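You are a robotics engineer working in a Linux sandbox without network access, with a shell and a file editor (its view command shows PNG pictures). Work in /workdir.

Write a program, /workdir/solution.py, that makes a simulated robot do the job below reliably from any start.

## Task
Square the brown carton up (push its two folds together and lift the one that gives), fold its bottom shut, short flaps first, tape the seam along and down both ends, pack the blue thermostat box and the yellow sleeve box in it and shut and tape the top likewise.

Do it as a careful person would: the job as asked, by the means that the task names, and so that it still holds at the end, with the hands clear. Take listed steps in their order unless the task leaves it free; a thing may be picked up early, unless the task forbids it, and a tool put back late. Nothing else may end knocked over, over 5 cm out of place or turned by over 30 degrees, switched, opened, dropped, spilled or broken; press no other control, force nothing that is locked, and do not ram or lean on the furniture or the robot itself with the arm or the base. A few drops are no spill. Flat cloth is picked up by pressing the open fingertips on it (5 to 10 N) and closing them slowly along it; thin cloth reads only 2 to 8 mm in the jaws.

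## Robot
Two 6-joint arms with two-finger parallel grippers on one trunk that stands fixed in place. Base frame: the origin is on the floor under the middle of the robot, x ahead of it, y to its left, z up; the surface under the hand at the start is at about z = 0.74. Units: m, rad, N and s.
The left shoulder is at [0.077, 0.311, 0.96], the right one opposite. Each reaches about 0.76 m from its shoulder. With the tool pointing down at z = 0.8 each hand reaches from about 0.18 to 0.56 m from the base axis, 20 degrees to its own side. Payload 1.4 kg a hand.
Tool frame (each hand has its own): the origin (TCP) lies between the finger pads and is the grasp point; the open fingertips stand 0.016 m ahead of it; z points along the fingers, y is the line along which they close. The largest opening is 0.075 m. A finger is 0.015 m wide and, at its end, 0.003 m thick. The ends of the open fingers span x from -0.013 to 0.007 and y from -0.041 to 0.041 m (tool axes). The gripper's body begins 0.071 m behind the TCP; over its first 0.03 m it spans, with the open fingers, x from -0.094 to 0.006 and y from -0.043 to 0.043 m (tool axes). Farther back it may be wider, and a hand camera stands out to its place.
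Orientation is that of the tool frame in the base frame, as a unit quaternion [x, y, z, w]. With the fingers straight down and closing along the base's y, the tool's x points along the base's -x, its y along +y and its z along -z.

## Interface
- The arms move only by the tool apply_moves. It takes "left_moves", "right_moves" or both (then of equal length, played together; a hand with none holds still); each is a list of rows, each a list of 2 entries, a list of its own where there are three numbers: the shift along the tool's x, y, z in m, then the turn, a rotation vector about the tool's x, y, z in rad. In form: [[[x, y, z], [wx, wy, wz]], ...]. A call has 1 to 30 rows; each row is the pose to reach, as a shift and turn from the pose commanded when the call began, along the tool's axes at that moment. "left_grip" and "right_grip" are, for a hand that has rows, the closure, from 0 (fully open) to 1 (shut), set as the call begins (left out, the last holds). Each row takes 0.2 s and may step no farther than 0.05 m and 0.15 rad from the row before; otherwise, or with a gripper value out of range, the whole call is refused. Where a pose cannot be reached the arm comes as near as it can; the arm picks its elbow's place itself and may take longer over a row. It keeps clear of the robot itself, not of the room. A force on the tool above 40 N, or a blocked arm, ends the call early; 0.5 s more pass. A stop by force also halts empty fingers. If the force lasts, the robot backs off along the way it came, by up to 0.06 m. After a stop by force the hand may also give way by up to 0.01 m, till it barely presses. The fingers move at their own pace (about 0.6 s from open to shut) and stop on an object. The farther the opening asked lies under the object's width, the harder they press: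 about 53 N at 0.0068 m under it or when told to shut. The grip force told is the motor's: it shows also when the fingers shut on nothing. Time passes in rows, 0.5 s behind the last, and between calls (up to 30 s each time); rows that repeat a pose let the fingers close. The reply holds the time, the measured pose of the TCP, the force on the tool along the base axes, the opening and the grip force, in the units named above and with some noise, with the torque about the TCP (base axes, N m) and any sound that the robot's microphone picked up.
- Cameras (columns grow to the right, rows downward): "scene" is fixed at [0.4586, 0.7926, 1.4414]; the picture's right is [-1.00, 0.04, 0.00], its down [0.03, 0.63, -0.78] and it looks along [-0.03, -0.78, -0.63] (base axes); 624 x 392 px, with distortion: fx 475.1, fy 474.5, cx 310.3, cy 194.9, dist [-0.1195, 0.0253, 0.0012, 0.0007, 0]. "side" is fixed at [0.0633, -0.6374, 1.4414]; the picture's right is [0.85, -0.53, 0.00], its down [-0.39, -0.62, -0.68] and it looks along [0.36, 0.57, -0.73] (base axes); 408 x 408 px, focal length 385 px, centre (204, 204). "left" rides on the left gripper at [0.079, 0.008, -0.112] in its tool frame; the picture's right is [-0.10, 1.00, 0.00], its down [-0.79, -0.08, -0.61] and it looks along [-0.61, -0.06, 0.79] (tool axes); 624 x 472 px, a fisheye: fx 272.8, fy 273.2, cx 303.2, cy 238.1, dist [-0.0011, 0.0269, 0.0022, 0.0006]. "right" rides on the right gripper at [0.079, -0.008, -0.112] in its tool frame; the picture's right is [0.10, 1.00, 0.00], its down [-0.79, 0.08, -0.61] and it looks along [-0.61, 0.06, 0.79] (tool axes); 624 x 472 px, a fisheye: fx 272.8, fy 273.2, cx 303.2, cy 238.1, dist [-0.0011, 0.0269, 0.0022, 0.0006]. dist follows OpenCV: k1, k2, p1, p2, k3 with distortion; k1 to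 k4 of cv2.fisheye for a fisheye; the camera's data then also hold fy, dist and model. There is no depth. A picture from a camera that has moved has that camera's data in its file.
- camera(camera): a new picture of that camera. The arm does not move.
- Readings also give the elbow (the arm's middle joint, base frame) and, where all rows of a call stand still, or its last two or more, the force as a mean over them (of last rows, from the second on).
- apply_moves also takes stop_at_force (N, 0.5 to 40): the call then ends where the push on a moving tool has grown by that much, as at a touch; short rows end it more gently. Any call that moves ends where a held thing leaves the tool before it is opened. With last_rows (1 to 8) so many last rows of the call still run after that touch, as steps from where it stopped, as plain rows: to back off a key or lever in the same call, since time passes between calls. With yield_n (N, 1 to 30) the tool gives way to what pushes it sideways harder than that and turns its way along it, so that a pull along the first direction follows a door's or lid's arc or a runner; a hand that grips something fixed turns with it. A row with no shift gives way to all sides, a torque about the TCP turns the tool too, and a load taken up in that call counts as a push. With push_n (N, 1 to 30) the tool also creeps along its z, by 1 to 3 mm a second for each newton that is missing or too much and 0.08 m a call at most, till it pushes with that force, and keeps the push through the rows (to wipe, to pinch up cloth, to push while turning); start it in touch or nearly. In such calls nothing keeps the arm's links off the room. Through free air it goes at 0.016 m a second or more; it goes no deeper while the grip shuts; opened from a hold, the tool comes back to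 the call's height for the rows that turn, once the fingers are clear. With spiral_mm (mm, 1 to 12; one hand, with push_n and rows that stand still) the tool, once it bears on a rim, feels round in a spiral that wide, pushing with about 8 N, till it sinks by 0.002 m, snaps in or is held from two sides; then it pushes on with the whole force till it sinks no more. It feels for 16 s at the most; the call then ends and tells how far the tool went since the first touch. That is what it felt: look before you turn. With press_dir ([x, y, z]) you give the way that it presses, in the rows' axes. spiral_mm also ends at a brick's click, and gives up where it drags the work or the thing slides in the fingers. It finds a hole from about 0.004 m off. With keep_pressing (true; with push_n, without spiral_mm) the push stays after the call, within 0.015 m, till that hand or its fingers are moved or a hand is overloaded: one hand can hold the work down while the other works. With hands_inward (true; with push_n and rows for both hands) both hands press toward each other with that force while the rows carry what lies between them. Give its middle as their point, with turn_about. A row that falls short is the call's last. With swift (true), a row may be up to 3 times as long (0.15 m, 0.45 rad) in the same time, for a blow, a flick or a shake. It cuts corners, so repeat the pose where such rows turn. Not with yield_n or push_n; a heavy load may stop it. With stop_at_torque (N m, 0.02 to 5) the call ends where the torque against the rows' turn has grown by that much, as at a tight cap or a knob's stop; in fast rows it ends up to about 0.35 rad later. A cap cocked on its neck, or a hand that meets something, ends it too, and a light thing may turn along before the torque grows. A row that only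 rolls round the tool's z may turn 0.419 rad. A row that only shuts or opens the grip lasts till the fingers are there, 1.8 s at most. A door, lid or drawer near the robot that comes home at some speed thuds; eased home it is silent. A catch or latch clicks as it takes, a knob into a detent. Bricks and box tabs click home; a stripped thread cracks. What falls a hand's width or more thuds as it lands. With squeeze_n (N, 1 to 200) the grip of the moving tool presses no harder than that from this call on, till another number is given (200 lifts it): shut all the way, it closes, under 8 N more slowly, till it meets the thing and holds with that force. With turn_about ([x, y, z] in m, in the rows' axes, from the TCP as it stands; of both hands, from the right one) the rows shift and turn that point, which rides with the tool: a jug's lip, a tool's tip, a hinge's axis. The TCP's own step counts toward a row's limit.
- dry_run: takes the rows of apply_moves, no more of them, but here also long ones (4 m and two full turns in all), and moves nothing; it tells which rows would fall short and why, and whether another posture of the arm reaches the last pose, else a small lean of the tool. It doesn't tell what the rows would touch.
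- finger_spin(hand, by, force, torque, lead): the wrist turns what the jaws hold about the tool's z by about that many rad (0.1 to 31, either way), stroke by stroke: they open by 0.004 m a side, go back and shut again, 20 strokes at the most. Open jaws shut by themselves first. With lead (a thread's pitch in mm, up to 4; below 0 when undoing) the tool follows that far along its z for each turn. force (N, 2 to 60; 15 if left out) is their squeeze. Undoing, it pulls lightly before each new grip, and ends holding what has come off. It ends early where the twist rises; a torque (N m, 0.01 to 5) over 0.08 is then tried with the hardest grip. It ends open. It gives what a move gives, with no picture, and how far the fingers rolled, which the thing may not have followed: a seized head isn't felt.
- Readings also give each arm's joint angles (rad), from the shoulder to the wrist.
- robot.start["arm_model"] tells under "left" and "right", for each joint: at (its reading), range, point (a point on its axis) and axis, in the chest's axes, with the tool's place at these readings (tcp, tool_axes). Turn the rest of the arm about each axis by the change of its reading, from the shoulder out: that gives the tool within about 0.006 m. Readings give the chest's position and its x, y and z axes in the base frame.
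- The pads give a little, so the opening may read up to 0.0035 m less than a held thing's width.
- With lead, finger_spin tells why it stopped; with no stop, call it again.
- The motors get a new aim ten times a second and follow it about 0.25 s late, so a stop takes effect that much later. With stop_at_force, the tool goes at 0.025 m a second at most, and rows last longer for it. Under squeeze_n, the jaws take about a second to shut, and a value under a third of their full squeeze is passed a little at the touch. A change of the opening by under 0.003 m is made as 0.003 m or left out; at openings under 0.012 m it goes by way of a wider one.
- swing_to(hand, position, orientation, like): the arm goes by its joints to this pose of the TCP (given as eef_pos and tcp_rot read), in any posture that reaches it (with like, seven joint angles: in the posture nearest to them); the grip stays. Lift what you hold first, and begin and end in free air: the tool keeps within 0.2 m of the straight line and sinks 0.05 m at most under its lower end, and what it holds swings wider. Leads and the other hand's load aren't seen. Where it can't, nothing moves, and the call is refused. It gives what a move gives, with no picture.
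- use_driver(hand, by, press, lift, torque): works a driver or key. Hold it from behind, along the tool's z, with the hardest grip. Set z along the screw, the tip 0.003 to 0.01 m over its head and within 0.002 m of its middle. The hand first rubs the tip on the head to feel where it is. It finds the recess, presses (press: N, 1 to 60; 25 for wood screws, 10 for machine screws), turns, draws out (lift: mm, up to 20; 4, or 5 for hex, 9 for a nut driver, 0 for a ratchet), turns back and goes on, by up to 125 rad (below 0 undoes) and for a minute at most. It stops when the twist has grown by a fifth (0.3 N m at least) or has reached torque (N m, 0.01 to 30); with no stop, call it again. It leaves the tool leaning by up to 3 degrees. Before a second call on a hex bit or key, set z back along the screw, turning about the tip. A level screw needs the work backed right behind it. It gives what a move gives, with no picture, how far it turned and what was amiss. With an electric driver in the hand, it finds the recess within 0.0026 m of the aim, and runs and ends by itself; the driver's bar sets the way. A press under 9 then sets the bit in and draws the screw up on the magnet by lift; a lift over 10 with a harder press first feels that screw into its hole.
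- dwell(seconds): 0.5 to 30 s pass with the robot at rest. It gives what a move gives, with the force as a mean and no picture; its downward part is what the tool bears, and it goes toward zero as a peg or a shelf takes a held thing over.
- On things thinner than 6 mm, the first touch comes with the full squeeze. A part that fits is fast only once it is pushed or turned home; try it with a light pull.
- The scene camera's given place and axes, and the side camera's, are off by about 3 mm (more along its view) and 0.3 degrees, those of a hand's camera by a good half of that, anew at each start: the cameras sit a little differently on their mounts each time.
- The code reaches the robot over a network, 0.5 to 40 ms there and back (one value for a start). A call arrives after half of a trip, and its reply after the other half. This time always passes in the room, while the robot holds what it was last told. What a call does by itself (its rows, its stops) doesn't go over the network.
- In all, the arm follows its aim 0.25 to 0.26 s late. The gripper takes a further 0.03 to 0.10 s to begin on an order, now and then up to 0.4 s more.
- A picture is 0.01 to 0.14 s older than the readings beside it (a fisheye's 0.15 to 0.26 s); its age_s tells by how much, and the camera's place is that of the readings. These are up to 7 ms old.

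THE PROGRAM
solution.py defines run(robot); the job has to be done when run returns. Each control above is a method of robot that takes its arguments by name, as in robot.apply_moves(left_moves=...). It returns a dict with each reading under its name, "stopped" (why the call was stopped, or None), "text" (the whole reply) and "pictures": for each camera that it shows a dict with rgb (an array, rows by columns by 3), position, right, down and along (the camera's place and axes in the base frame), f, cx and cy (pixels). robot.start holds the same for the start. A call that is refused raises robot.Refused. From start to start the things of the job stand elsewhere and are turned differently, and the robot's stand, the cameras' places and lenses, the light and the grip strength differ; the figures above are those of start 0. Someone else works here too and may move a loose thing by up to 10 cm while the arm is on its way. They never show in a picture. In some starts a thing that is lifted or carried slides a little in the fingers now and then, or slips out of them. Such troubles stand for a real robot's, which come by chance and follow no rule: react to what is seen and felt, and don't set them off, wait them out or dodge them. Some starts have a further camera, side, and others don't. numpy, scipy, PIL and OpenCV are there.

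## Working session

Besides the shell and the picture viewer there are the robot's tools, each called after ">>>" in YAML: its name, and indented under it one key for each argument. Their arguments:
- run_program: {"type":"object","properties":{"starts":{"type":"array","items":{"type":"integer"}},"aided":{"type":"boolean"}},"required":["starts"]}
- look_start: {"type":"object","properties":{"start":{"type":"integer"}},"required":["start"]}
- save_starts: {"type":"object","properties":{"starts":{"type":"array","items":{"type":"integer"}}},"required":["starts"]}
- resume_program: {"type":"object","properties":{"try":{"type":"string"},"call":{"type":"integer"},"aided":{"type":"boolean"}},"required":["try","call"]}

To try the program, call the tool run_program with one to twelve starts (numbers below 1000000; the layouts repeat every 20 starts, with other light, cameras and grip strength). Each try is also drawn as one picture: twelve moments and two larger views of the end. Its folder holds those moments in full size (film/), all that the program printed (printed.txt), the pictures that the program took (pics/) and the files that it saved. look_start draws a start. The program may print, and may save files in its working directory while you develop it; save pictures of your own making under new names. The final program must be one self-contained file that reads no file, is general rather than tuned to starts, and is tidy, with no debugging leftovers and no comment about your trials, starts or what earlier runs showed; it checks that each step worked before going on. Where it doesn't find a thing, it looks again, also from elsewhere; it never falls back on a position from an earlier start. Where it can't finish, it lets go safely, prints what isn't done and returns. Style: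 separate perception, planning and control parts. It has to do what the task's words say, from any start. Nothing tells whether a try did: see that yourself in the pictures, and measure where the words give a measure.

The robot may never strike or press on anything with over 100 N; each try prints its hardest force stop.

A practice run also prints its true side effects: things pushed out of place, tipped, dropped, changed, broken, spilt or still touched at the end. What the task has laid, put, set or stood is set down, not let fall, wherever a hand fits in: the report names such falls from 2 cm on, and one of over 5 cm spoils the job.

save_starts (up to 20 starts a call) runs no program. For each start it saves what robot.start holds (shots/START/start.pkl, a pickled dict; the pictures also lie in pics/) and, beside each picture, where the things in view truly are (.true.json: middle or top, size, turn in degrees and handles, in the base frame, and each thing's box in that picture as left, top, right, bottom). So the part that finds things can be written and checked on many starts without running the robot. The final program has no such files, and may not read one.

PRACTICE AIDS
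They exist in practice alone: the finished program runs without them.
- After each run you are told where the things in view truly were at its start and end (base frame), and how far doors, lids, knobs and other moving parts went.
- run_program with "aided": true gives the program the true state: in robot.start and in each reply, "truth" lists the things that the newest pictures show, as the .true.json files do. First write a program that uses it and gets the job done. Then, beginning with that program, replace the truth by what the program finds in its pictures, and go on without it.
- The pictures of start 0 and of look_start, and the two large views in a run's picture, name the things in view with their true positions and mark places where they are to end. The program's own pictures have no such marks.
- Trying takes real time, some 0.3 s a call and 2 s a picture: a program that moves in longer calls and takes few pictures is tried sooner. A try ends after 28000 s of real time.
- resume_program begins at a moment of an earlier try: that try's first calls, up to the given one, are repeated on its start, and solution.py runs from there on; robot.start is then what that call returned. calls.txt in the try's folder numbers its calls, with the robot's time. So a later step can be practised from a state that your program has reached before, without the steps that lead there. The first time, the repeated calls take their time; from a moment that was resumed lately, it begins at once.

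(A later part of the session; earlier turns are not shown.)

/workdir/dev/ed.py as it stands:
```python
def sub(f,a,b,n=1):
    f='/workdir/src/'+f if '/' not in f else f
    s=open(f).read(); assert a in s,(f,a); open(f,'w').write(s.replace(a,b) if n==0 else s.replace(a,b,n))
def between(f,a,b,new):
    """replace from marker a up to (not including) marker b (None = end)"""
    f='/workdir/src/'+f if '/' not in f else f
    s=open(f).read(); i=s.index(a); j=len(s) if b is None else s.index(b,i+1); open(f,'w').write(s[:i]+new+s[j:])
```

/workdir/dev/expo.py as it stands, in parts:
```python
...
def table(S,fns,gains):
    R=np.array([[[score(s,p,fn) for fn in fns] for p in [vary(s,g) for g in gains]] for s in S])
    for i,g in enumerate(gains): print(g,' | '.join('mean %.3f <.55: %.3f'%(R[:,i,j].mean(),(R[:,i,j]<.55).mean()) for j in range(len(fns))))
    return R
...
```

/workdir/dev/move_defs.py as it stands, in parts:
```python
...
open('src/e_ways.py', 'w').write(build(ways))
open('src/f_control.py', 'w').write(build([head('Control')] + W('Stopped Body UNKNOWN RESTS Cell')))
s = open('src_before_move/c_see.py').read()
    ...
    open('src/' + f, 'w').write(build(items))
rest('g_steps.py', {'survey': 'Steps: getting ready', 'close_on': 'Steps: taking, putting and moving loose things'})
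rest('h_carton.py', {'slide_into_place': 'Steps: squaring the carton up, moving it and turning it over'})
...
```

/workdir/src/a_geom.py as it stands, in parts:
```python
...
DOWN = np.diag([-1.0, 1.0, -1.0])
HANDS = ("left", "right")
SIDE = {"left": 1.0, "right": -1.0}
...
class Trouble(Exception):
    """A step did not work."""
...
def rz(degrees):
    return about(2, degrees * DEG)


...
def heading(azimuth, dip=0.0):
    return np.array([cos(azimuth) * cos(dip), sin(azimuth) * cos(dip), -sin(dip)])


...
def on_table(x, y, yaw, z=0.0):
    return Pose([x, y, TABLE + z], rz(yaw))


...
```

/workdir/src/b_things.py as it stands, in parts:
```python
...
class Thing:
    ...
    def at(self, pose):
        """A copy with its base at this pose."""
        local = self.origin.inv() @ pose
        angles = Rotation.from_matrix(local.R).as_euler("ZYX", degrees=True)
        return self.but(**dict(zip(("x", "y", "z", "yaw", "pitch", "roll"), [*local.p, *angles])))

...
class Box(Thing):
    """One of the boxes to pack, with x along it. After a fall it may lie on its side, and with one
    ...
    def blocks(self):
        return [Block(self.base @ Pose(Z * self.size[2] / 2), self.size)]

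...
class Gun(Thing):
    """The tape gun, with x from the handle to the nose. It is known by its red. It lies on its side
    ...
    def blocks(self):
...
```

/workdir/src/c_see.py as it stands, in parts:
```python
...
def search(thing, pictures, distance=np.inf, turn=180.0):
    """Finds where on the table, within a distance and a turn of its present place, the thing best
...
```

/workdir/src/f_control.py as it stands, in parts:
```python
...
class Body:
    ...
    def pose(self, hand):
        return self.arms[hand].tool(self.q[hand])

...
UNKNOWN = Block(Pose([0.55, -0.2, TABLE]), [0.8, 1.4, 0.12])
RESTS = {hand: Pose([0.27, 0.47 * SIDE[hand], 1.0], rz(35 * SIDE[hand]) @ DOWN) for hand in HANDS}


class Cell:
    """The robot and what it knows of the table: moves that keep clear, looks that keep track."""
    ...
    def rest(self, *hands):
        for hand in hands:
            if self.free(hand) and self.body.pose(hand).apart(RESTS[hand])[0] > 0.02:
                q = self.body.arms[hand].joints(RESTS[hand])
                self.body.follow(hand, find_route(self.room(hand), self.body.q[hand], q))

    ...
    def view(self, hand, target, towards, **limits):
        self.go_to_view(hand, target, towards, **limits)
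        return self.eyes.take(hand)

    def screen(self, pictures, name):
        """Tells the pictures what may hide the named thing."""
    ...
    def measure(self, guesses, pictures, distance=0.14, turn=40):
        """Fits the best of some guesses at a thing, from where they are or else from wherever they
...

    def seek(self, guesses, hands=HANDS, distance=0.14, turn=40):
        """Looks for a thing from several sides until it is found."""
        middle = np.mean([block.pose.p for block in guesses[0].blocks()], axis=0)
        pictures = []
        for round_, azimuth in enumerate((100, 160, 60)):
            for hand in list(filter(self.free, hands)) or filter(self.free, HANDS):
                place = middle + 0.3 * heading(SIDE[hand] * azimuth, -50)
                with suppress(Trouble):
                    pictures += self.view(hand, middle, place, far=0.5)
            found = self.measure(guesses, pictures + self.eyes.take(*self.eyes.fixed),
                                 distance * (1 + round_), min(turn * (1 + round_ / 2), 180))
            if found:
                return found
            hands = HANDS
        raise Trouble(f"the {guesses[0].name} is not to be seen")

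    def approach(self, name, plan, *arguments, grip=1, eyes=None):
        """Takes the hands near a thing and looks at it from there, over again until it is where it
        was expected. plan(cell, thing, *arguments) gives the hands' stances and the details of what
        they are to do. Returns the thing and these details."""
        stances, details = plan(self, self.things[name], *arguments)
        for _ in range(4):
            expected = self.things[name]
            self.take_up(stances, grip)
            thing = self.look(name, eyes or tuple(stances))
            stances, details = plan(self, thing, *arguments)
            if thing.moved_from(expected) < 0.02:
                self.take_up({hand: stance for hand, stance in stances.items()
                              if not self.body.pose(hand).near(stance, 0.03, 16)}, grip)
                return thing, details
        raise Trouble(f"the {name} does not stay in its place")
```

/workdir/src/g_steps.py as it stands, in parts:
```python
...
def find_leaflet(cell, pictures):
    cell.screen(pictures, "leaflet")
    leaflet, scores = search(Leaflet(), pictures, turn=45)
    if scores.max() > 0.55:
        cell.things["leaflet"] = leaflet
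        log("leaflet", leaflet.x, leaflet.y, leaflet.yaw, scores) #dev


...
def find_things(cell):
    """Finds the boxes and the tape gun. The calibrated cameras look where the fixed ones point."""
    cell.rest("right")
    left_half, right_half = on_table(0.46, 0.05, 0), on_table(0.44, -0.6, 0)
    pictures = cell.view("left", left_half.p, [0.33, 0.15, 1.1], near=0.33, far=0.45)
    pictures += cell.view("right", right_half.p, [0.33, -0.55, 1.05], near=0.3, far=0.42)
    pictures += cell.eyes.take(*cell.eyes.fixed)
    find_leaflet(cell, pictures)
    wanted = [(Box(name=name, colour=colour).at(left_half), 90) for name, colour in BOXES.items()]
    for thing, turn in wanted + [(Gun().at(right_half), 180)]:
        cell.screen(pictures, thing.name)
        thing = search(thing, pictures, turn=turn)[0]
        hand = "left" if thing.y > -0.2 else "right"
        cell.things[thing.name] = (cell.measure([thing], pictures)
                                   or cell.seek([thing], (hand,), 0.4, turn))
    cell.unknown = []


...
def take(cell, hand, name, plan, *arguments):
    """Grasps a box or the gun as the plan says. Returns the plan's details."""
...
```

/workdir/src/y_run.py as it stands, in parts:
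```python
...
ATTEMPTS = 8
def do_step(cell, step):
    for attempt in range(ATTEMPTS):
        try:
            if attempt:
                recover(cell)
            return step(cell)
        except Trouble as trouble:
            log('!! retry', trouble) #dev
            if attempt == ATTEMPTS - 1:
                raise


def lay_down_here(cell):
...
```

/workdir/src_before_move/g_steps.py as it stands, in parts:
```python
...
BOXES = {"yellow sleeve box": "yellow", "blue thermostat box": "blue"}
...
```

```bash
cd /workdir && sed -n 330,616p src/e_ways.py; cat src/h_carton.py src/i_flaps.py
```

```text
    return plan_squeezing(cell, [
        [(first, carton.yaw, pitch), (ready, 0, 52 - spared), (high, 0, 20), (high, 0, spared - 12),
         ((high + down) / 2 + 0.005 * Z, 0, spared - 12), (down, 0, spared - 12),
         (last, goal.yaw, 5)]
        for spared in (0, 4, 8) for pitch in (52 - spared, 38, 24, 10)])


def plan_shifting(cell, carton, goal):
    return plan_squeezing(cell, [[(c.pose @ [0, 0, 0.015], c.yaw, pitch) for c in (carton, goal)]
                                 for pitch in (10, 24, -5, 38, 52)])


# ---------------------------------------------------------------------------------------------
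# Planning: flaps
# ---------------------------------------------------------------------------------------------

LONG_FLAP = {"left": "near", "right": "far"}
BENT, CREASED = 25.0, 44.0
BAR_REACH = 0.056
BAR_TIP, BAR_HEEL = np.array([-0.004, 0, 0.016]), np.array([-0.09, 0, -0.052])


def creasing_ways(carton, pitch):
    """Both hands' poses that bend the short flaps in and let them up again. The fingers' sloping
    sides meet the flaps' edges and so press the carton down, which keeps it from shearing."""
    def on_flap(hand, bend):
        lean = np.interp(bend, (0, 30, 95), (-5, 5, 25))
        out = np.interp(bend, (0, 25), (0.009, 0.005))
        flap = carton.flap(hand, bend)
        R = carton.rim.R @ ry(-pitch) @ rx(-SIDE[hand] * lean) @ DOWN
        return pressing(flap @ [out, 0, 0.06], R, -flap.R[:, 0] * 3 * max(bend, 0) / 90)

    bends = (-22, -5, 10, 25, 40, 55, 70, 85, 98, 70, 45, 25)
    return {hand: [on_flap(hand, bend) for bend in bends] for hand in HANDS}


def plan_creasing(cell, carton):
    rooms, options = cell.rooms("carton"), (creasing_ways(carton, pitch) for pitch in (18, 25, 32))
    return from_first(choose(options, lambda o: ease(rooms, o), "crease the short flaps"))


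def spreading_ways(carton, lean, along):
    """Both hands' poses that bend the long flaps outward, the one against the other."""
    def way(hand):
        R = carton.rim.R @ rz(-90 * SIDE[hand]) @ ry(-lean) @ DOWN
        name = LONG_FLAP[hand]
        flap, spread = (carton.flap(name, bend) for bend in (max(getattr(carton, name), 0), -16))
        inside = tip_at(flap @ [-0.028, -along, 0.055], R)
        push = pressing(spread @ [-0.005, -along, 0.055], R, 3 * spread.R[:, 0])
        return [hover(inside), inside, push, push, push, inside, hover(inside)]

    return {hand: way(hand) for hand in HANDS}


def plan_spreading(cell, carton):
    rooms = cell.rooms("carton")
    options = (spreading_ways(carton, lean, along) for lean in (45, 38) for along in (0, 0.02))
    return from_first(choose(options, lambda o: ease(rooms, o), "spread the long flaps", 0.012))


def short_flap_ways(carton, azimuth):
    """The poses in which the right fingers' sloping edge, like a bar, comes down on the edge of the
    right flap, while the left fingertip tucks the left flap under it. Neither may slide on the
    card, which would drag the carton along."""
    rim = carton.rim

    def tip(bend):
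        flap = carton.flap("left", bend)
        point = flap @ [0.005, 0, 0.05] - 0.03 * rim.R[:, 0]
        return pressing(point, rim.R @ ry(-9) @ rx(-40) @ DOWN, -flap.R[:, 0] * 2.5 * bend / 90)

    def bar(bend, force):
        R = rim.R @ frame(heading(azimuth, 53), Z)
        edge = carton.flap("right", bend) @ [CARD / 2, 0, FLAP]
        pose = Pose(edge + rim.R @ [0.017, BAR_REACH + LENGTH / 2 - FLAP, 0] - R @ BAR_TIP, R)
        return Press(pose, -force * Z, pose @ ((BAR_TIP + BAR_HEEL) / 2))

    stages = np.arange(9)
    left = [tip(bend) for bend in np.interp(stages, (0, 4), (carton.left, 84))]
    right = [bar(carton.right + share * (90 - carton.right), 6 * share ** 2)
             for share in np.interp(stages, (2, 8), (0, 1))]
    return {"left": [tip(carton.left - 25), *left, left[-1].raised(0.015), left[-1].backed(0.08)],
            "right": [right[0].raised(0.025), *right, right[-1], right[-1]]}


def plan_short_flaps(cell, carton):
    rooms, what = cell.rooms("carton"), "fold the short flaps"
    options = (short_flap_ways(carton, azimuth) for azimuth in (90, 96, 85))
    return from_first(choose(options, lambda o: ease(rooms, o), what, 0.015, -0.02))


def flap_grip(carton, hand, bend, pitch, lead=0, back=0.0):
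    """The pose in which a hand holds its long flap by the end. With a lead, the hand is rolled
    ahead of the flap."""
    R = ry(-lead) @ frame([0, cos(pitch), -sin(pitch)], -SIDE[hand] * Z)
    return (carton.flap(LONG_FLAP[hand], bend) @ Pose([0, -0.092, 0.054], R)).backed(back)


def long_flap_way(carton, hand, pitch, lead):
    """Poses that take a long flap, crease it and bring it back to about where it will rest."""
    bend = getattr(carton, LONG_FLAP[hand])
    way = [flap_grip(carton, hand, bend, pitch, max(lead - bend, 0), back) for back in (0.05, 0)]
    return way + [flap_grip(carton, hand, max(further, bend), pitch)
                  for further in (25, 38, 52, 66, 82, 62, CREASED)]


def plan_long_flap(cell, carton, hand):
    bar = carton.rim.inv() @ cell.body.pose("right") @ BAR_TIP
    if "right" in cell.engaged and abs(bar[1] - BAR_REACH) > 0.02:
        raise Trouble("the short flaps are not both held down")
    wide, shut = cell.rooms("carton", opening=OPEN), cell.rooms("carton")
    pitches = (20, 15, 25, 10, 30, 5) if hand == "left" else (30, 35, 25, 40, 20, 45)
    way, pitch = choose(
        ((long_flap_way(carton, hand, pitch, lead), pitch)
         for pitch, lead in product(pitches, (0, 15, 22))),
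        lambda o: min(ease(wide, {hand: o[0][:2]}), ease(shut, {hand: o[0][2:]})),
        f"fold the {LONG_FLAP[hand]} flap", 0.018)
    return {hand: way[0]}, (way, pitch)


# ---------------------------------------------------------------------------------------------
# Planning: the tape gun and the tape
# ---------------------------------------------------------------------------------------------

# The gun is moved with the camera toward its handle's end, and used with it toward the nose.
MOVING_GRASPS = [Gun().grasp(dip) for dip in (62, 52, 42)]
WORKING_GRASP = Gun().grasp(76, camera=1, depth=0.005)
HANDLE_END = -0.125
GUN_SPOTS = list(product((0.42, 0.38), (-0.6, -0.55), (20, 45, -20)))
TURNING_SPOTS = [(0.385, -0.5, 14), (0.39, -0.56, -90)]
STOPOVERS = list(product((0.38,), (-0.55,), (-90, 90, -120, 120)))


def gun_ease(cell, places, grasps, hand="right"):
    rooms = cell.rooms("tape gun", opening=OPEN)
    return min(grasp_ease(rooms, hand, place @ grasp) for place, grasp in product(places, grasps))


def plan_gun_move(cell, gun, hand, place):
    return choose(MOVING_GRASPS, lambda grasp: gun_ease(cell, [gun.base, place], [grasp], hand),
                  "move the tape gun", 0.01, -0.03), place


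def plan_using_gun(_cell, gun, _hand):
    return WORKING_GRASP, gun.base


def plan_turning_over(cell, gun, hand):
    """A grasp, and the poses that lift the gun, roll it by half a turn and lower it again."""
    def way(grasp, roll):
        up = [gun.base @ grasp.shifted([x, 0, z])
              for x, z in ((0, 0), (0, 0.1), (0.005, 0.18), (0.06, 0.235), (0.06, 0.26))]
        half_turn = [up[-1] @ Pose(R=rz(roll * share)) for share in (0.25, 0.5, 0.75)]
        return up + half_turn + [pose @ Pose(R=rz(roll)) for pose in up[::-1]]

    rooms = cell.rooms("tape gun", opening=OPEN)
    grasps = [gun.grasp(62, camera, HANDLE_END, 0) for camera in (-1, 1)]
    options = [(grasp, way(grasp, roll)) for grasp in grasps for roll in (180, -180)]
    return choose(options, lambda o: ease(rooms, {hand: o[1]}), "turn the tape gun over")


def out_of_the_way(place):
    """Whether the gun leaves room there for a hand beside the flat carton."""
    return (place @ ROLL)[1] < -0.545


def ready_place(cell, gun):
    """The nearest place where the hand can take the gun the way that it is used."""
    spots = product(np.arange(0.36, 0.5, 0.03), np.arange(-0.64, -0.5, 0.03), (35, 45, 55))
    spots = sorted(spots, key=lambda s: np.hypot(s[0] - gun.x, s[1] - gun.y) + 0.001 * s[2])
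    places = filter(out_of_the_way, clear_places(cell, gun, spots))
    grasps = [MOVING_GRASPS[0], WORKING_GRASP]
    return choose(places, lambda place: gun_ease(cell, [place], grasps), "turn the tape gun")


def home_place(cell):
    """Where the gun was found or, if that is at the end of the reach, a little nearer."""
    home = cell.homes["tape gun"]
    nearer = (home @ Pose(R=rz(-10))).shifted([-0.016, 0.016, 0])
    for share, wanted in ((0, 0.005), (0.5, 0.005), (1, -0.018)):
        if gun_ease(cell, [home.toward(nearer, share)], MOVING_GRASPS[:1]) > wanted:
            return home.toward(nearer, share)
    return home.toward(nearer, 1.5)


# The roller's path, as (along the seam, above the rim, lean of the gun, push along, push down).
END, TOP, DEPTH = LENGTH / 2 + CARD + 0.012, CARD / 2 + 0.012, 0.05
WAITING = (-END - 0.04, 0.02, 10, 0, 0)
ONTO_FIRST_END = [(-END - 0.025, -DEPTH, 10, 0, 0), (-END, -DEPTH, 10, 0, 0),
                  (-END, -DEPTH, 10, 5, 0)]
UP_FIRST_END = [(-END, -0.005, 10, 5, 0)]
FIRST_HALF = [(-END, 0.01, 10, 3, 0), (-0.113, 0.024, 10, 2, 0), (-0.097, 0.024, 10, 0, 0),
              (-0.092, TOP, 10, 1, 4), (-0.04, TOP, 0, 1, 4), (0, TOP, -5, 1, 4)]
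SECOND_HALF = [(0.04, TOP, 15, 0, 4), (0.095, TOP, 49, 0, 4), (0.105, TOP, 49, 0, 3),
               (0.117, TOP, 49, 0, 0), (END + 0.005, 0.006, 49, 0, 0),
               (END + 0.003, -0.013, 49, 0, 0), (END, -0.014, 49, -5, 0), (END, -DEPTH, 49, -5, 0)]
CUTTING = [(END, -DEPTH, 31, -4, 0)]
LEAVING = [(END + 0.02, -0.04, 27, 0, 0), (END + 0.025, 0, 12, 0, 0), (END + 0.02, 0.04, 3, 0, 0)]
NOSE_DOWN = np.array([[0, 0, -1.0], [0, -1, 0], [-1, 0, 0]])


def roller_way(carton, held, path):
    """The right hand's poses that take the roller of the gun it holds along a path."""
    rim, way = carton.rim, []
    for y, z, lean, along, down in path:
        R, roller = rim.R @ rx(-lean) @ NOSE_DOWN, rim @ [-0.003, y, z]
        pose = Pose(roller - R @ ROLLER, R) @ held.base.inv()
        way.append(Press(pose, rim.R @ [0, along, -down], roller))
    return way


def holding(carton, azimuth, height, force=0.0):
    """The left fingers' sloping edge across the seam, ahead of the roller."""
    R, point = carton.rim.R @ frame(heading(azimuth, 56), Z), carton.rim @ [0, 0.06, height]
    return Press(Pose(point - R @ (BAR_TIP + BAR_HEEL) / 2, R), -force * Z, point)


def keeping(carton, azimuth, height, force=0.0):
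    """The left fingertip on the far flap, beside the roller's path."""
    R = carton.rim.R @ frame(heading(azimuth, 47), Z)
    return pressing(carton.rim @ [0.056, 0.072, height], R, -force * Z)


def taping_styles(cell, carton):
    """How easy it is to tape a carton, and the best styles of holding and of keeping it."""
    held = Gun(origin=Pose()).at(WORKING_GRASP.inv())
    rooms = {"left": cell.room("left", ["carton"], 0.0, alone=True),
             "right": cell.room("right", ["carton"], 0.022, held, alone=True)}
    first = roller_way(carton, held, [WAITING, ONTO_FIRST_END[0], FIRST_HALF[-2]])
    last = roller_way(carton, held, [*SECOND_HALF[:2], SECOND_HALF[4], SECOND_HALF[-1], *LEAVING])
    hold = max((ease(rooms, {"right": first, "left": [holding(carton, style, height)
                                                      for height in (0.075, 0, 0)]}), style)
               for style in range(-163, -145, 3))
    keep = max((ease(rooms, {"right": last, "left": [keeping(carton, style, 0)]}), style)
               for style in range(-154, -133, 4))
    return min(hold[0], keep[0]), hold[1], keep[1]


def taping_place(cell, pitch):
    carton = cell.things["carton"].but(near=CREASED, far=CREASED)
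    rooms = cell.rooms("carton")

    def there(spot):
        return drawn_back(cell, carton.at(on_table(*spot)), 0.01)

    def rate(spot):
        leaving = [flap_grip(there(spot), "left", CREASED, pitch, back=back) for back in (0, 0.06)]
        return min(taping_styles(cell, there(spot))[0], ease(rooms, {"left": leaving}))

    spots = product((0.395, 0.41), (-0.1, -0.08, -0.12, -0.14), (39, 42, 36, 33, 30))
    return there(choose(spots, rate, "tape the carton", 0.019, -0.012)).base


def plan_holding(cell, carton):
    _, hold, keep = taping_styles(cell, carton)
    log('styles', _, hold, keep) #dev
    return {"left": holding(carton, hold, 0.085)}, (hold, keep)


# ---------------------------------------------------------------------------------------------
# Planning: packing
# ---------------------------------------------------------------------------------------------

def floor(cell):
    """The height of what the next box is set on."""
    return 2 * CARD + len(cell.packed) * BOX_SIZE[2]


def way_in(carton, height, across=0.0):
    """The left hand's poses down into the carton. It is as long as the carton, so it goes in
    upright and along the seam."""
    return [carton.base @ Pose([across, -0.003, z], rz(-90) @ ry(-tilt) @ DOWN)
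            for z, tilt in ((0.24, 14), (0.16, 5), (0.11, 0), (height, 0))]


def plan_going_in(_cell, carton):
    return from_first({"left": way_in(carton, 0.04)})


def plan_packing(cell, box, hand):
    """The plain grasp, which has to be free also when the carton stands ready beside the box."""
    if box.on_side:
        raise Trouble(f"the {box.name} is on its side")
    rooms = cell.rooms(box.name, opening=OPEN)
    rooms[hand].blocks += drawn_back(cell, cell.things["carton"].but(**PACKING_PLACE)).solids()
    return choose(box.grasps((0,), (0,)), lambda grasp: ease(rooms, {hand: [box.base @ grasp]}),
                  f"take the {box.name}", least=0), None


# ---------------------------------------------------------------------------------------------
# Steps: squaring the carton up, moving it and turning it over
# ---------------------------------------------------------------------------------------------

def slide_into_place(cell):
    """Drags the flat carton, with a fingertip of each hand, to where it can be worked on."""
    body, goal = cell.body, flat_place(cell)
    for allowed in (0.02, 0.025, 0.035):
        if cell.things["carton"].moved_from(goal) < allowed:
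            return
        _, ways = cell.approach("carton", plan_sliding, goal)
        cell.expect(goal)
        body.move(step=0.012, rest=2, **{hand: way[:3] for hand, way in ways.items()})
        body.move(step=0.012, rest=2, **{hand: way[3:-2] for hand, way in ways.items()})
        body.move(rest=3, **{hand: way[-2:] for hand, way in ways.items()})
        cell.look("carton")
    if cell.things["carton"].moved_from(goal) > 0.04:
        raise Trouble("the flat carton does not slide")


def feel_for_table(cell):
    """Sets the fingertips on the table beside the folds. Returns the carton and its folds."""
    body, (carton, folds) = cell.body, cell.approach("carton", plan_opening)
    beside = folds.chord(carton.wall) * Y + [0, -0.018, 0.0042]
    touches = {"left": folds.left(out=0.018, down=2), "right": folds.edge("right", beside, -2 * Z)}
    body.move(step=0.012, rest=3, **{hand: [p, p.raised(-0.005)] for hand, p in touches.items()})
    folds.lag = {hand: body.pose(hand).p[2] - pose.p[2] for hand, pose in touches.items()}
    log('lag', folds.lag) #dev
    if max(folds.lag.values()) > 0.005:
        body.move(rest=2, **{hand: [pose.raised(0.06)] for hand, pose in touches.items()})
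        for name in [*BOXES, "tape gun"]:
            cell.look(name)
        raise Trouble("something lies in the way beside the carton")
    return carton, folds


def close_in_on_folds(cell, folds, wall):
    """The right fingertip tries over again until it bears at just the height of its fold. A hand
    that presses on the table reads 3 mm lower than it is."""
    body, height, lack = cell.body, folds.right(wall).p[2] + 0.003, 0.0015
    body.move(step=0.005, left=[folds.left(0, 0.01, 1)])
    for _ in range(4):
        folds.lag["right"] += np.clip(lack, -0.0025, 0.0025)
        body.move(step=0.005, rest=2, left=[folds.left(0, 0.002, 2)],
                  right=[folds.right(wall, out=0.018), folds.right(wall, out=0.008)])
        body.move(step=0.005, rest=2, **folds.squeezing([wall], 6))
        lack = height - body.pose("right").p[2]
        log('@@ lack', lack * 1e3) #dev
        if abs(lack) < 0.0012:
            return


def open_carton(cell):
    """Pushes the flat carton's two folds together and lifts the right one as it gives."""
    flat, folds = feel_for_table(cell)
    body, wall, rest = cell.body, 40, flat.wall
    cell.expect(flat, flat.sheared(25.0, "near"))
    close_in_on_folds(cell, folds, flat.wall)
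    with suppress(Stopped):
        body.move(step=0.008, rest=2, **folds.squeezing(np.linspace(flat.wall, wall, 6), 8))
        for push in (11, 14, 17, 20, 24):
            if folds.outside(wall, body.pose("right")) > 0.008:
                body.move(step=0.004, rest=3, **folds.squeezing([wall], push))
    tell('half'); log(folds.outside(wall, body.pose("right"))) #dev
    opened = cell.measure([flat.sheared(wall, "near")], cell.eyes.take("scene", *HANDS), 0.01, 5)
    if opened and opened.wall > 25:
        body.move(step=0.015, **folds.squeezing(np.linspace(wall, 85, 6), 3))
        wall, rest = 85, 36.0
    body.move(step=0.02, **folds.squeezing(np.linspace(wall, rest - 2, 6), 1))
    body.move(rest=2, left=[folds.left(out=0.025).raised(0.02)],
              right=[folds.right(rest, out=0.03), folds.right(rest, out=0.04).raised(0.02)])
    cell.expect(flat.sheared(max(rest, 10.0), "near"))
    cell.look("carton")


def crease_walls(cell):
    """Takes the raised fold on until the walls are bent well past square, since they spring back.
    The left fingertip keeps the carton from sliding until the wall leans over it. The right jaws
    give way as the fold widens between them."""
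    body, (carton, folds) = cell.body, cell.approach("carton", plan_creasing_walls)
    cell.expect(carton.sheared(64.0, "near"))
    body.grip(["right"], AJAR, squeeze=14, rows=3)
    way_in = [folds.astride(carton.wall, out=out).raised(up)
              for out, up in ((0.05, 0.02), (0.014, 0.007))]
    body.move(step=0.01,
              left=[folds.left(out=0.02).raised(0.012), folds.left(out=0.008), folds.left(down=3)],
              right=way_in + [folds.astride(wall, 2) for wall in np.linspace(carton.wall, 110, 8)])
    tell('110') #dev
    body.move(step=0.008, rest=4, right=[folds.astride(wall, 3) for wall in (117, 124, 131)],
              left=[folds.left(out=out).raised(0.4 * out) for out in (0, 0.015, 0.06)])
    tell('far') #dev
    body.move(step=0.02, rest=2, left=[folds.left(out=0.1).raised(0.08)],
              right=[folds.astride(wall) for wall in np.linspace(132, 58, 8)]
              + [folds.astride(58).backed(0.06)])
    cell.look("carton")


def make_room_for_folds(cell):
    clear_the_table(cell)
    if cell.things["carton"].moved_from(flat_place(cell)) > 0.04:
        slide_into_place(cell)
    if not out_of_the_way(cell.things["tape gun"].base):
        lay_gun_ready(cell)


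def square_up(cell):
    """Walls that spring back far have not been bent enough to stay square."""
    for wanted in (60, 58, 55, 52):
        if cell.things["carton"].wall < 5:
            make_room_for_folds(cell)
        if cell.things["carton"].wall < 15:
            open_carton(cell)
        if cell.things["carton"].wall >= 15:
            crease_walls(cell)
        if cell.things["carton"].wall > wanted:
            return
    raise Trouble("the carton has not opened")


def pinch_card(cell, hand):
    """Shuts a hand on a flap. Returns whether it has it."""
    cell.engaged.add(hand)
    cell.body.grip([hand], 1, rows=6)
    return 0.0012 < cell.body.opening[hand] < 0.012


def release_card(cell, hand):
    """Opens a hand on a flap and draws it off along its fingers."""
    body = cell.body
    pose = body.pose(hand)
    body.move(grip=AJAR, rest=3, **{hand: [pose]})
    body.move(step=0.012, rest=2, **{hand: [pose.backed(0.06)]})
    cell.engaged.discard(hand)


def stand_up(cell):
    """Takes the lying carton by its upper flap and stands it on its far end. The hand holds on."""
    body = cell.body
    _, (goal, way) = cell.approach("carton", plan_standing_up, grip=0)
    body.grip(["right"], 0, rows=1)
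    body.move(step=0.01, right=way[:2])
    cell.engaged.add("right")
    body.move(step=0.02, grip=1, right=way[2:3])
    if not pinch_card(cell, "right"):
        raise Trouble("the upper flap is not between the fingers")
    cell.expect(goal)
    body.move(step=0.012, turn=2.5, right=way[3:], rest=3)
    body.relax("right")
    tell('stood') #dev


def draw_into_place(cell, place):
    """Takes the standing carton by its far flap and slides it to a place. The hand holds on."""
    cell.rest("left")
    _, (goal, way) = cell.approach("carton", plan_drawing_in, place, grip=0)
    cell.body.move(step=0.01, right=way[:2])
    if not pinch_card(cell, "right"):
        raise Trouble("the far flap is not between the fingers")
    cell.expect(goal)
    cell.body.move(step=0.01, turn=2.5, rest=3, right=way[2:])


def true_up(cell):
    """While the right hand holds the far flap, the left fingertip pushes the near wall along until
    the carton stays square."""
    body, (carton, style) = cell.body, cell.approach("carton", plan_truing, eyes=HANDS)
    for goal in (96.0, 100.0, 108.0, 116.0):
        if carton.wall > 95:
            back = carton.base.R[:, 1] * WIDTH * cos(carton.wall)
            cell.expect(carton.sheared(90.0, "near"))
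            body.move(step=0.006, rest=2, right=[body.pose("right").shifted(back)])
        elif carton.wall < 86:
            cell.expect(carton.sheared(90.0, "far"))
            body.move(step=0.01, rest=3, left=truing_way(carton, goal, style))
            tell(f'pushed {goal:.0f}') #dev
            way_back = truing_way(carton.sheared(75, "far"), goal, style)[::-1]
            body.move(step=0.012, rest=2, left=way_back)
        else:
            break
        carton = cell.look("carton")
    release_card(cell, "right")
    tell('free') #dev
    if abs(carton.wall - 90) > 8:
        raise Trouble("the carton does not stay square")


def stand_bottom_up(cell):
    if cell.things["carton"].lying:
        stand_up(cell)
    else:
        draw_into_place(cell, STANDING_PLACES[0])
    true_up(cell)


def squeeze_along(cell, plan, goal, *arguments, others=()):
    """Takes the carton between two fingertips to a goal. Returns what it has become, which may
    also be one of the others."""
    body, (_, ways) = cell.body, cell.approach("carton", plan, goal, *arguments)
    cell.expect(goal, *others)
    body.move(step=0.006, rest=2, **{hand: way[:3] for hand, way in ways.items()})
    body.move(step=0.01, turn=3, rest=2, **{hand: way[3:-2] for hand, way in ways.items()})
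    tell('rolled') #dev
    body.move(step=0.008, rest=2, **{hand: way[-2:] for hand, way in ways.items()})
    return cell.look("carton")


def shift(cell, **place):
    """Slides the upright carton to a place, unless it is about there."""
    carton = cell.things["carton"]
    goal = drawn_back(cell, carton.but(**place))
    if goal.moved_from(carton) < 0.025:
        return
    if carton.far > BENT or possible(plan_shifting, cell, carton, goal):
        squeeze_along(cell, plan_shifting, goal)
    else:
        draw_into_place(cell, goal)
        release_card(cell, "right")
        cell.look("carton")


def bring_to_hand(cell):
    """Sees to it that the carton stands square, and where its flaps can be folded."""
    carton, place = cell.things["carton"], STANDING_PLACES[0]
    if carton.upright:
        shift(cell, **PACKING_PLACE)
    elif carton.near > BENT:
        shift(cell, x=place.x, y=place.y, yaw=place.yaw)
    elif abs(carton.wall - 90) > 8 or carton.moved_from(place) > 0.045:
        stand_bottom_up(cell)


def turn_over(cell):
    """Rolls the carton from its top flaps onto its side, and from there onto its taped bottom."""
    carton = cell.things["carton"]
    lying = drawn_back(cell, Carton(lying=True, under=90.0, x=0.43, y=-0.05))
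    upright = drawn_back(cell, Carton(under=90.0, x=0.42, y=-0.05))
    goal = drawn_back(cell, upright.but(**PACKING_PLACE))
    if carton.under < 45:
        carton = squeeze_along(cell, plan_rolling, lying, lying, [-0.04, 0, -0.009],
                               [0.04, 0, 0.009], others=[upright])
    if carton.lying:
        carton = squeeze_along(cell, plan_rolling, goal, upright, [0, 0, 0.033], [0, 0, 0.033])
    if not carton.upright:
        raise Trouble("the carton has not rolled over")


# ---------------------------------------------------------------------------------------------
# Steps: flaps
# ---------------------------------------------------------------------------------------------

def spread_long_flaps(cell):
    carton, ways = cell.approach("carton", plan_spreading)
    cell.expect(carton.but(near=0.0, far=0.0))
    cell.body.move(step=0.008, rest=2, **ways)
    tell('spread') #dev


def crease_short_flaps(cell):
    """Gives the short flaps a first bend. Once they lean inward, they keep the carton square. If
    they jam, a long flap leans into their way, which may be too slight to be seen."""
    body = cell.body
    bring_to_hand(cell)
    if cell.flaps_jammed:
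        spread_long_flaps(cell)
    carton, ways = cell.approach("carton", plan_creasing)
    if abs(carton.wall - 90) > 8:
        raise Trouble("the carton has not stayed square")
    cell.expect(carton.but(wall=90.0, left=48.0, right=48.0))
    cell.flaps_jammed = True
    body.move(step=0.009, rest=1, **{hand: way[:5] for hand, way in ways.items()})
    log('@@ crease lag', [round(body.lag(hand)[0], 4) for hand in HANDS]); tell('begun') #dev
    if sum(body.lag(hand)[0] for hand in HANDS) > 0.05:
        raise Trouble("the short flaps do not give")
    body.move(step=0.009, rest=2, **{hand: way[5:] for hand, way in ways.items()})
    carton = cell.look("carton")
    if min(carton.left, carton.right) < BENT:
        raise Trouble("the short flaps have not been creased")
    cell.flaps_jammed = False


def fold_short_flaps(cell):
    """Folds the short flaps and leaves the right hand lying across them."""
    carton, ways = cell.approach("carton", plan_short_flaps)
    cell.expect(carton.but(left=90.0, right=90.0))
    cell.engaged.add("right")
    cell.body.move(step=0.007, rest=2, **ways)
    tell('bar') #dev
    if cell.body.pose("right").p[2] > ways["right"][-1].p[2] + 0.02:
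        raise Trouble("the short flaps have not gone down")
    cell.alternatives = []


def take_long_flap(cell, hand):
    """Grips the hand's long flap. Returns the poses that crease it, and the hand's pitch."""
    _, (way, pitch) = cell.approach("carton", plan_long_flap, hand, grip=0)
    cell.body.move(step=0.01, **{hand: way[:2]})
    if not pinch_card(cell, hand):
        raise Trouble(f"the {LONG_FLAP[hand]} flap is not between the fingers")
    return way[2:], pitch


def bend_flap(cell, hand, way, rest=2, lag=8):
    """Rolls a hand with its flap. A flap that jams holds it back and pries the fingers apart."""
    cell.body.move(step=0.01, turn=5, rest=rest, **{hand: way})
    if not 0.0012 < cell.body.opening[hand] < 0.008 or cell.body.lag(hand)[1] > lag:
        raise Trouble(f"the {LONG_FLAP[hand]} flap has jammed or slipped out of the fingers")


def crease_long_flap(cell, hand, way):
    cell.expect(cell.things["carton"].but(**{LONG_FLAP[hand]: CREASED}))
    bend_flap(cell, hand, way[:-2], rest=4, lag=18)
    tell('down') #dev
    bend_flap(cell, hand, way[-2:], rest=0)
    cell.alternatives = []


def carry(cell, place, pitch):
    """Slides the carton to a place by its near flap, which the left hand holds."""
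    carton = cell.things["carton"]
    start, end = (flap_grip(c, "left", CREASED, pitch) for c in (carton, carton.at(place)))
    cell.expect(carton.at(place))
    cell.body.move(step=0.012, turn=3, rest=3, left=[start.raised(0.004), end.raised(0.004), end])


def fold_flaps(cell):
    """Folds the short flaps, creases the long ones over them, and brings the carton to where its
    seam can be taped."""
    body = cell.body
    bring_to_hand(cell)
    if cell.things["carton"].near < BENT:
        fold_short_flaps(cell)
    way, pitch = take_long_flap(cell, "left")
    bend_flap(cell, "left", way[:2])
    if "right" in cell.engaged:
        bar = body.pose("right")
        body.move(step=0.015, right=[bar.raised(0.02), bar.backed(0.12).raised(0.02)])
        cell.engaged.discard("right")
    crease_long_flap(cell, "left", way[2:])
    crease_long_flap(cell, "right", take_long_flap(cell, "right")[0])
    release_card(cell, "right")
    tell('far up') #dev
    cell.rest("right")
    carry(cell, taping_place(cell, pitch), pitch)
    release_card(cell, "left")
    tell('carried') #dev
    rim = cell.things["carton"].rim
    cell.go_to_view("right", rim.p, rim @ [-0.03, -0.27, 0.13])
    carton = cell.look("carton")
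    if min(carton.near, carton.far) < BENT:
        raise Trouble("the long flaps have not been creased")
```

```bash
cd /workdir && cp -r src src_127 && python3 - <<'E'
exec(open('dev/ed.py').read())
between('f_control.py','    def seek(self, guesses','    def approach(self','''    def overlook(self):
        """Pictures of the whole table. Each free hand looks down on its half."""
        pictures = []
        for hand in filter(self.free, HANDS):
            place, near = LOOKOUTS[hand]
            with suppress(Trouble):
                pictures += self.view(hand, HALVES[hand].p, place, near=near, far=near + 0.12)
        return pictures + self.eyes.take(*self.eyes.fixed)

    def look_round(self, guesses, hands, distance, turn):
        """Looks at the first guess from several sides. Returns the thing as soon as it is found."""
        middle = np.mean([block.pose.p for block in guesses[0].blocks()], axis=0)
        pictures = []
        for round_, azimuth in enumerate((100, 160, 60)):
            for hand in list(filter(self.free, hands)) or filter(self.free, HANDS):
                place = middle + 0.3 * heading(SIDE[hand] * azimuth, -50)
                with suppress(Trouble):
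                    pictures += self.view(hand, middle, place, far=0.5)
            found = self.measure(guesses, pictures + self.eyes.take(*self.eyes.fixed),
                                 distance * (1 + round_), min(turn * (1 + round_ / 2), 180))
            if found:
                return found
            hands = HANDS
        return None

    def seek(self, guesses, hands=HANDS, distance=0.14, turn=40):
        """Looks for a thing where it should be, and then wherever on the table it seems to be."""
        found = self.look_round(guesses, hands, distance, turn)
        if not found:
            self.rest(*HANDS)
            pictures = self.eyes.take(*self.eyes.fixed) + self.overlook()
            self.screen(pictures, guesses[0].name)
            hits = sorted((search(guess, pictures, turn=turn) for guess in guesses),
                          key=lambda hit: -hit[1].sum())
            log('!! overlook', [(round(t.x, 2), round(t.y, 2), round(t.yaw), np.round(s, 2)) for t, s in hits]) #dev
            found = self.look_round([thing for thing, _ in hits], HANDS, distance, turn)
        if not found:
            raise Trouble(f"the {guesses[0].name} is not to be seen")
        return found

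''')
sub('f_control.py','''rz(35 * SIDE[hand]) @ DOWN) for hand in HANDS}
''','''rz(35 * SIDE[hand]) @ DOWN) for hand in HANDS}
HALVES = {"left": on_table(0.46, 0.05, 0), "right": on_table(0.44, -0.6, 0)}
LOOKOUTS = {"left": ([0.33, 0.15, 1.1], 0.33), "right": ([0.33, -0.55, 1.05], 0.3)}
''')
between('g_steps.py','    left_half, right_half = on_table','        cell.screen(pictures, thing.name)','''    pictures = cell.overlook()
    find_leaflet(cell, pictures)
    boxes = [Box(name=name, colour=colour).at(HALVES["left"]) for name, colour in BOXES.items()]
    for thing, turn in [(box, 90) for box in boxes] + [(Gun().at(HALVES["right"]), 180)]:
''')
sub('y_run.py','''            if attempt == ATTEMPTS - 1:
                raise
''','''            if attempt == ATTEMPTS - 1:
                raise
            print(f"Trying again: {trouble}.")
''')
E
grep -n "LOOKOUTS\|HALVES" src/*.py; ls -d runs/118_*; for d in runs/118_*; do grep "== step \(9\|14\) " $d/log.txt | tr '\n' ' '; echo $d; done; cat dev/mock3.py | head -60
```

```text
src/f_control.py:128:HALVES = {"left": on_table(0.46, 0.05, 0), "right": on_table(0.44, -0.6, 0)}
src/f_control.py:129:LOOKOUTS = {"left": ([0.33, 0.15, 1.1], 0.33), "right": ([0.33, -0.55, 1.05], 0.3)}
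src/f_control.py:244:            place, near = LOOKOUTS[hand]
src/f_control.py:246:                pictures += self.view(hand, HALVES[hand].p, place, near=near, far=near + 0.12)
src/g_steps.py:63:    boxes = [Box(name=name, colour=colour).at(HALVES["left"]) for name, colour in BOXES.items()]
src/g_steps.py:64:    for thing, turn in [(box, 90) for box in boxes] + [(Gun().at(HALVES["right"]), 180)]:
runs/118_start4010
runs/118_start4011
runs/118_start4012
runs/118_start4013
runs/118_start4014
runs/118_start4015
runs/118_start4018
runs/118_start4024
runs/118_start4025
runs/118_start4044
== step 9 tape_seam at call 232 t=368 real=376 == step 14 tape_seam at call 402 t=694 real=804 runs/118_start4010
== step 9 tape_seam at call 187 t=312 real=323 == step 14 tape_seam at call 380 t=668 real=793 runs/118_start4011
== step 9 tape_seam at call 190 t=303 real=321 == step 14 tape_seam at call 374 t=658 real=785 runs/118_start4012
== step 9 tape_seam at call 198 t=317 real=325 == step 14 tape_seam at call 382 t=666 real=781 runs/118_start4013
== step 9 tape_seam at call 220 t=365 real=374 == step 14 tape_seam at call 410 t=712 real=843 runs/118_start4014
== step 9 tape_seam at call 187 t=310 real=323 == step 14 tape_seam at call 371 t=667 real=788 runs/118_start4015
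== step 9 tape_seam at call 229 t=361 real=391 == step 14 tape_seam at call 400 t=690 real=834 runs/118_start4018
== step 9 tape_seam at call 190 t=308 real=324 == step 14 tape_seam at call 506 t=829 real=1022 runs/118_start4024
== step 9 tape_seam at call 186 t=306 real=323 == step 14 tape_seam at call 357 t=635 real=755 runs/118_start4025
== step 9 tape_seam at call 204 t=321 real=336 == step 14 tape_seam at call 394 t=676 real=805 runs/118_start4044
"""offline check of planning: perfect arms, perfect sight.  mock3.py STARTS"""
import sys,pickle,numpy as np,os,json,time
from scipy.spatial.transform import Rotation as Rot
L=json.load(open('/workdir/dev/layouts.json')); src=open('/workdir/solution.py').read()
def one(a):
    d=f'/tmp/mock/{a}'; os.system(f'rm -rf {d}'); os.makedirs(d); os.chdir(d)
    ns={}; exec(compile(src,'/workdir/solution.py','exec'),ns); ns['RESUME']=None; Pose=ns['Pose']; lay=L[str(a)]; cellbox=[]; low={}
    class M:
        class Refused(Exception): pass
        def __init__(s):
            s.start=pickle.load(open(f'/workdir/shots/{int(a)%20}/start.pkl','rb')); s.cur={k:v for k,v in s.start.items() if k!='pictures'}; s.cur.update(text='heard: rip snap',stopped=None)
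        def apply_moves(s,**k):
            Q={}
            for h in('left','right'):
                Q[h]=np.delete(s.cur[h+'_joint angles'],2)[None]
                if h+'_moves' in k:
                    P=Pose(s.cur[h+'_eef_pos'],Rot.from_quat(s.cur[h+'_tcp_rot']).as_matrix()); W=[P@Pose(d,Rot.from_rotvec(w).as_matrix()) for d,w in k[h+'_moves']]
                    for u,v in zip([P]+W,W):
                        dd,aa=u.apart(v); assert dd<.05 and aa<8.59,('row',dd,aa)
                    Q[h]=np.array([ns['IDEAL'][h].joints(x) for x in W]); q=Q[h][-1]; P=W[-1]; m=ns['joint_margin'](Q[h]).min(); low['margin']=min(low.get('margin',(9,)),(round(m,2),ns['_D']['k']))
                    s.cur[h+'_eef_pos']=list(P.p); s.cur[h+'_tcp_rot']=Rot.from_matrix(P.R).as_quat().tolist(); s.cur[h+'_joint angles']=[q[0],q[1],0,*q[2:]]
                    if h+'_grip' in k:
                        w=.075*(1-k[h+'_grip'])
                        if w<.01 and cellbox:
                            c=cellbox[0]
                            if c.held[h]: w=s.cur[h+'_gripper_width']
                            elif s.cur[h+'_gripper_width']>.02:
                                for n,t in c.things.items():
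                                    if min(b.distance(c.body.arms[h].tool(q).p) for b in t.solids())<.004: w=max(w,.054 if 'box' in n else .022 if 'gun' in n else .003)
                        s.cur[h+'_gripper_width']=w
                    s.cur['clock']+=.2*len(W)*(h=='left' or 'left_moves' not in k)
            if cellbox:
                c=cellbox[0]; S={}
                for h in Q:
                    r=c.room(h,[n for n in c.things if n!='leaflet'],alone=True); r.blocks=c.things['leaflet'].solids() if 'leaflet' in c.things else []
                    low['fixed']=min(low.get('fixed',(9,)),(round(r.gap(Q[h],0).min(),3),ns['_D']['k'],h)); S[h]=r.arm.spheres(Q[h],r.tool_spheres)
                (A,ra),(B,rb)=S.values(); low['arms']=min(low.get('arms',(9,)),(round((np.linalg.norm(A[:,:,None]-B[:,None],axis=-1)-ra[:,None]-rb).min(),3),ns['_D']['k']))
                H=c.held['left']
                if H and 'box' in H.name and c.things['carton'].upright:
                    for n,t in c.things.items():
                        if 'box' in n:
                            for q in Q['left']:
                                m=(c.body.arms['left'].tool(q)@H.base).p*[1,1,0]+[0,0,.76]; low['over']=min(low.get('over',(9,)),(round(float(t.blocks()[0].distance(m)),3),ns['_D']['k'],round(t.x,2)))
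            s.cur['clock']+=.5; return dict(s.cur)
        def camera(s,camera): return dict(pictures={camera:{}})
        def dwell(s,seconds): return dict(s.cur)
    def put(cell,n,t): x,y,yaw=lay[n]; cell.things[n]=t.but(x=x,y=y,yaw=yaw)
    def survey(cell): cellbox.append(cell); put(cell,'carton',ns['FLAT']); put(cell,'leaflet',ns['Leaflet']())
    def calibrate(cell):
        if os.environ.get('ERR'):
          rng=np.random.default_rng([int(os.environ['ERR']),int(a)])
          for h in ('right','left'): cell.body.arms[h]=ns['Arm'](h,ns['ARM_DOUBTS']*np.clip(rng.normal(size=15),-2,2)); ns['log']('cal',h,cell.body.arms[h].offsets*57.3)
        if os.environ.get('CAL'):
          for h in ('right','left'):
            cell.rest(ns['OTHER'][h]); P,_=ns['viewpoints'](cell.room(h),cell.eyes.mounts[h],cell.things['carton'].pose.p,far=.45 if h=='left' else .36,steepness=32); ns['log']('views',len(P))
            for q in ns['spread_out'](P,cell.body.q[h],5): cell.travel(h,q)
    def find_things(cell):
        if os.environ.get('CAL'):
            cell.rest('right'); cell.go_to_view("left", [0.46, 0.05, .74], [0.33, 0.15, 1.1], near=0.33, far=0.45); cell.go_to_view("right", [0.44, -0.6, .74], [0.33, -0.55, 1.05], near=0.3, far=0.42)
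        put(cell,'tape gun',ns['Gun']()); cell.unknown=[]
```

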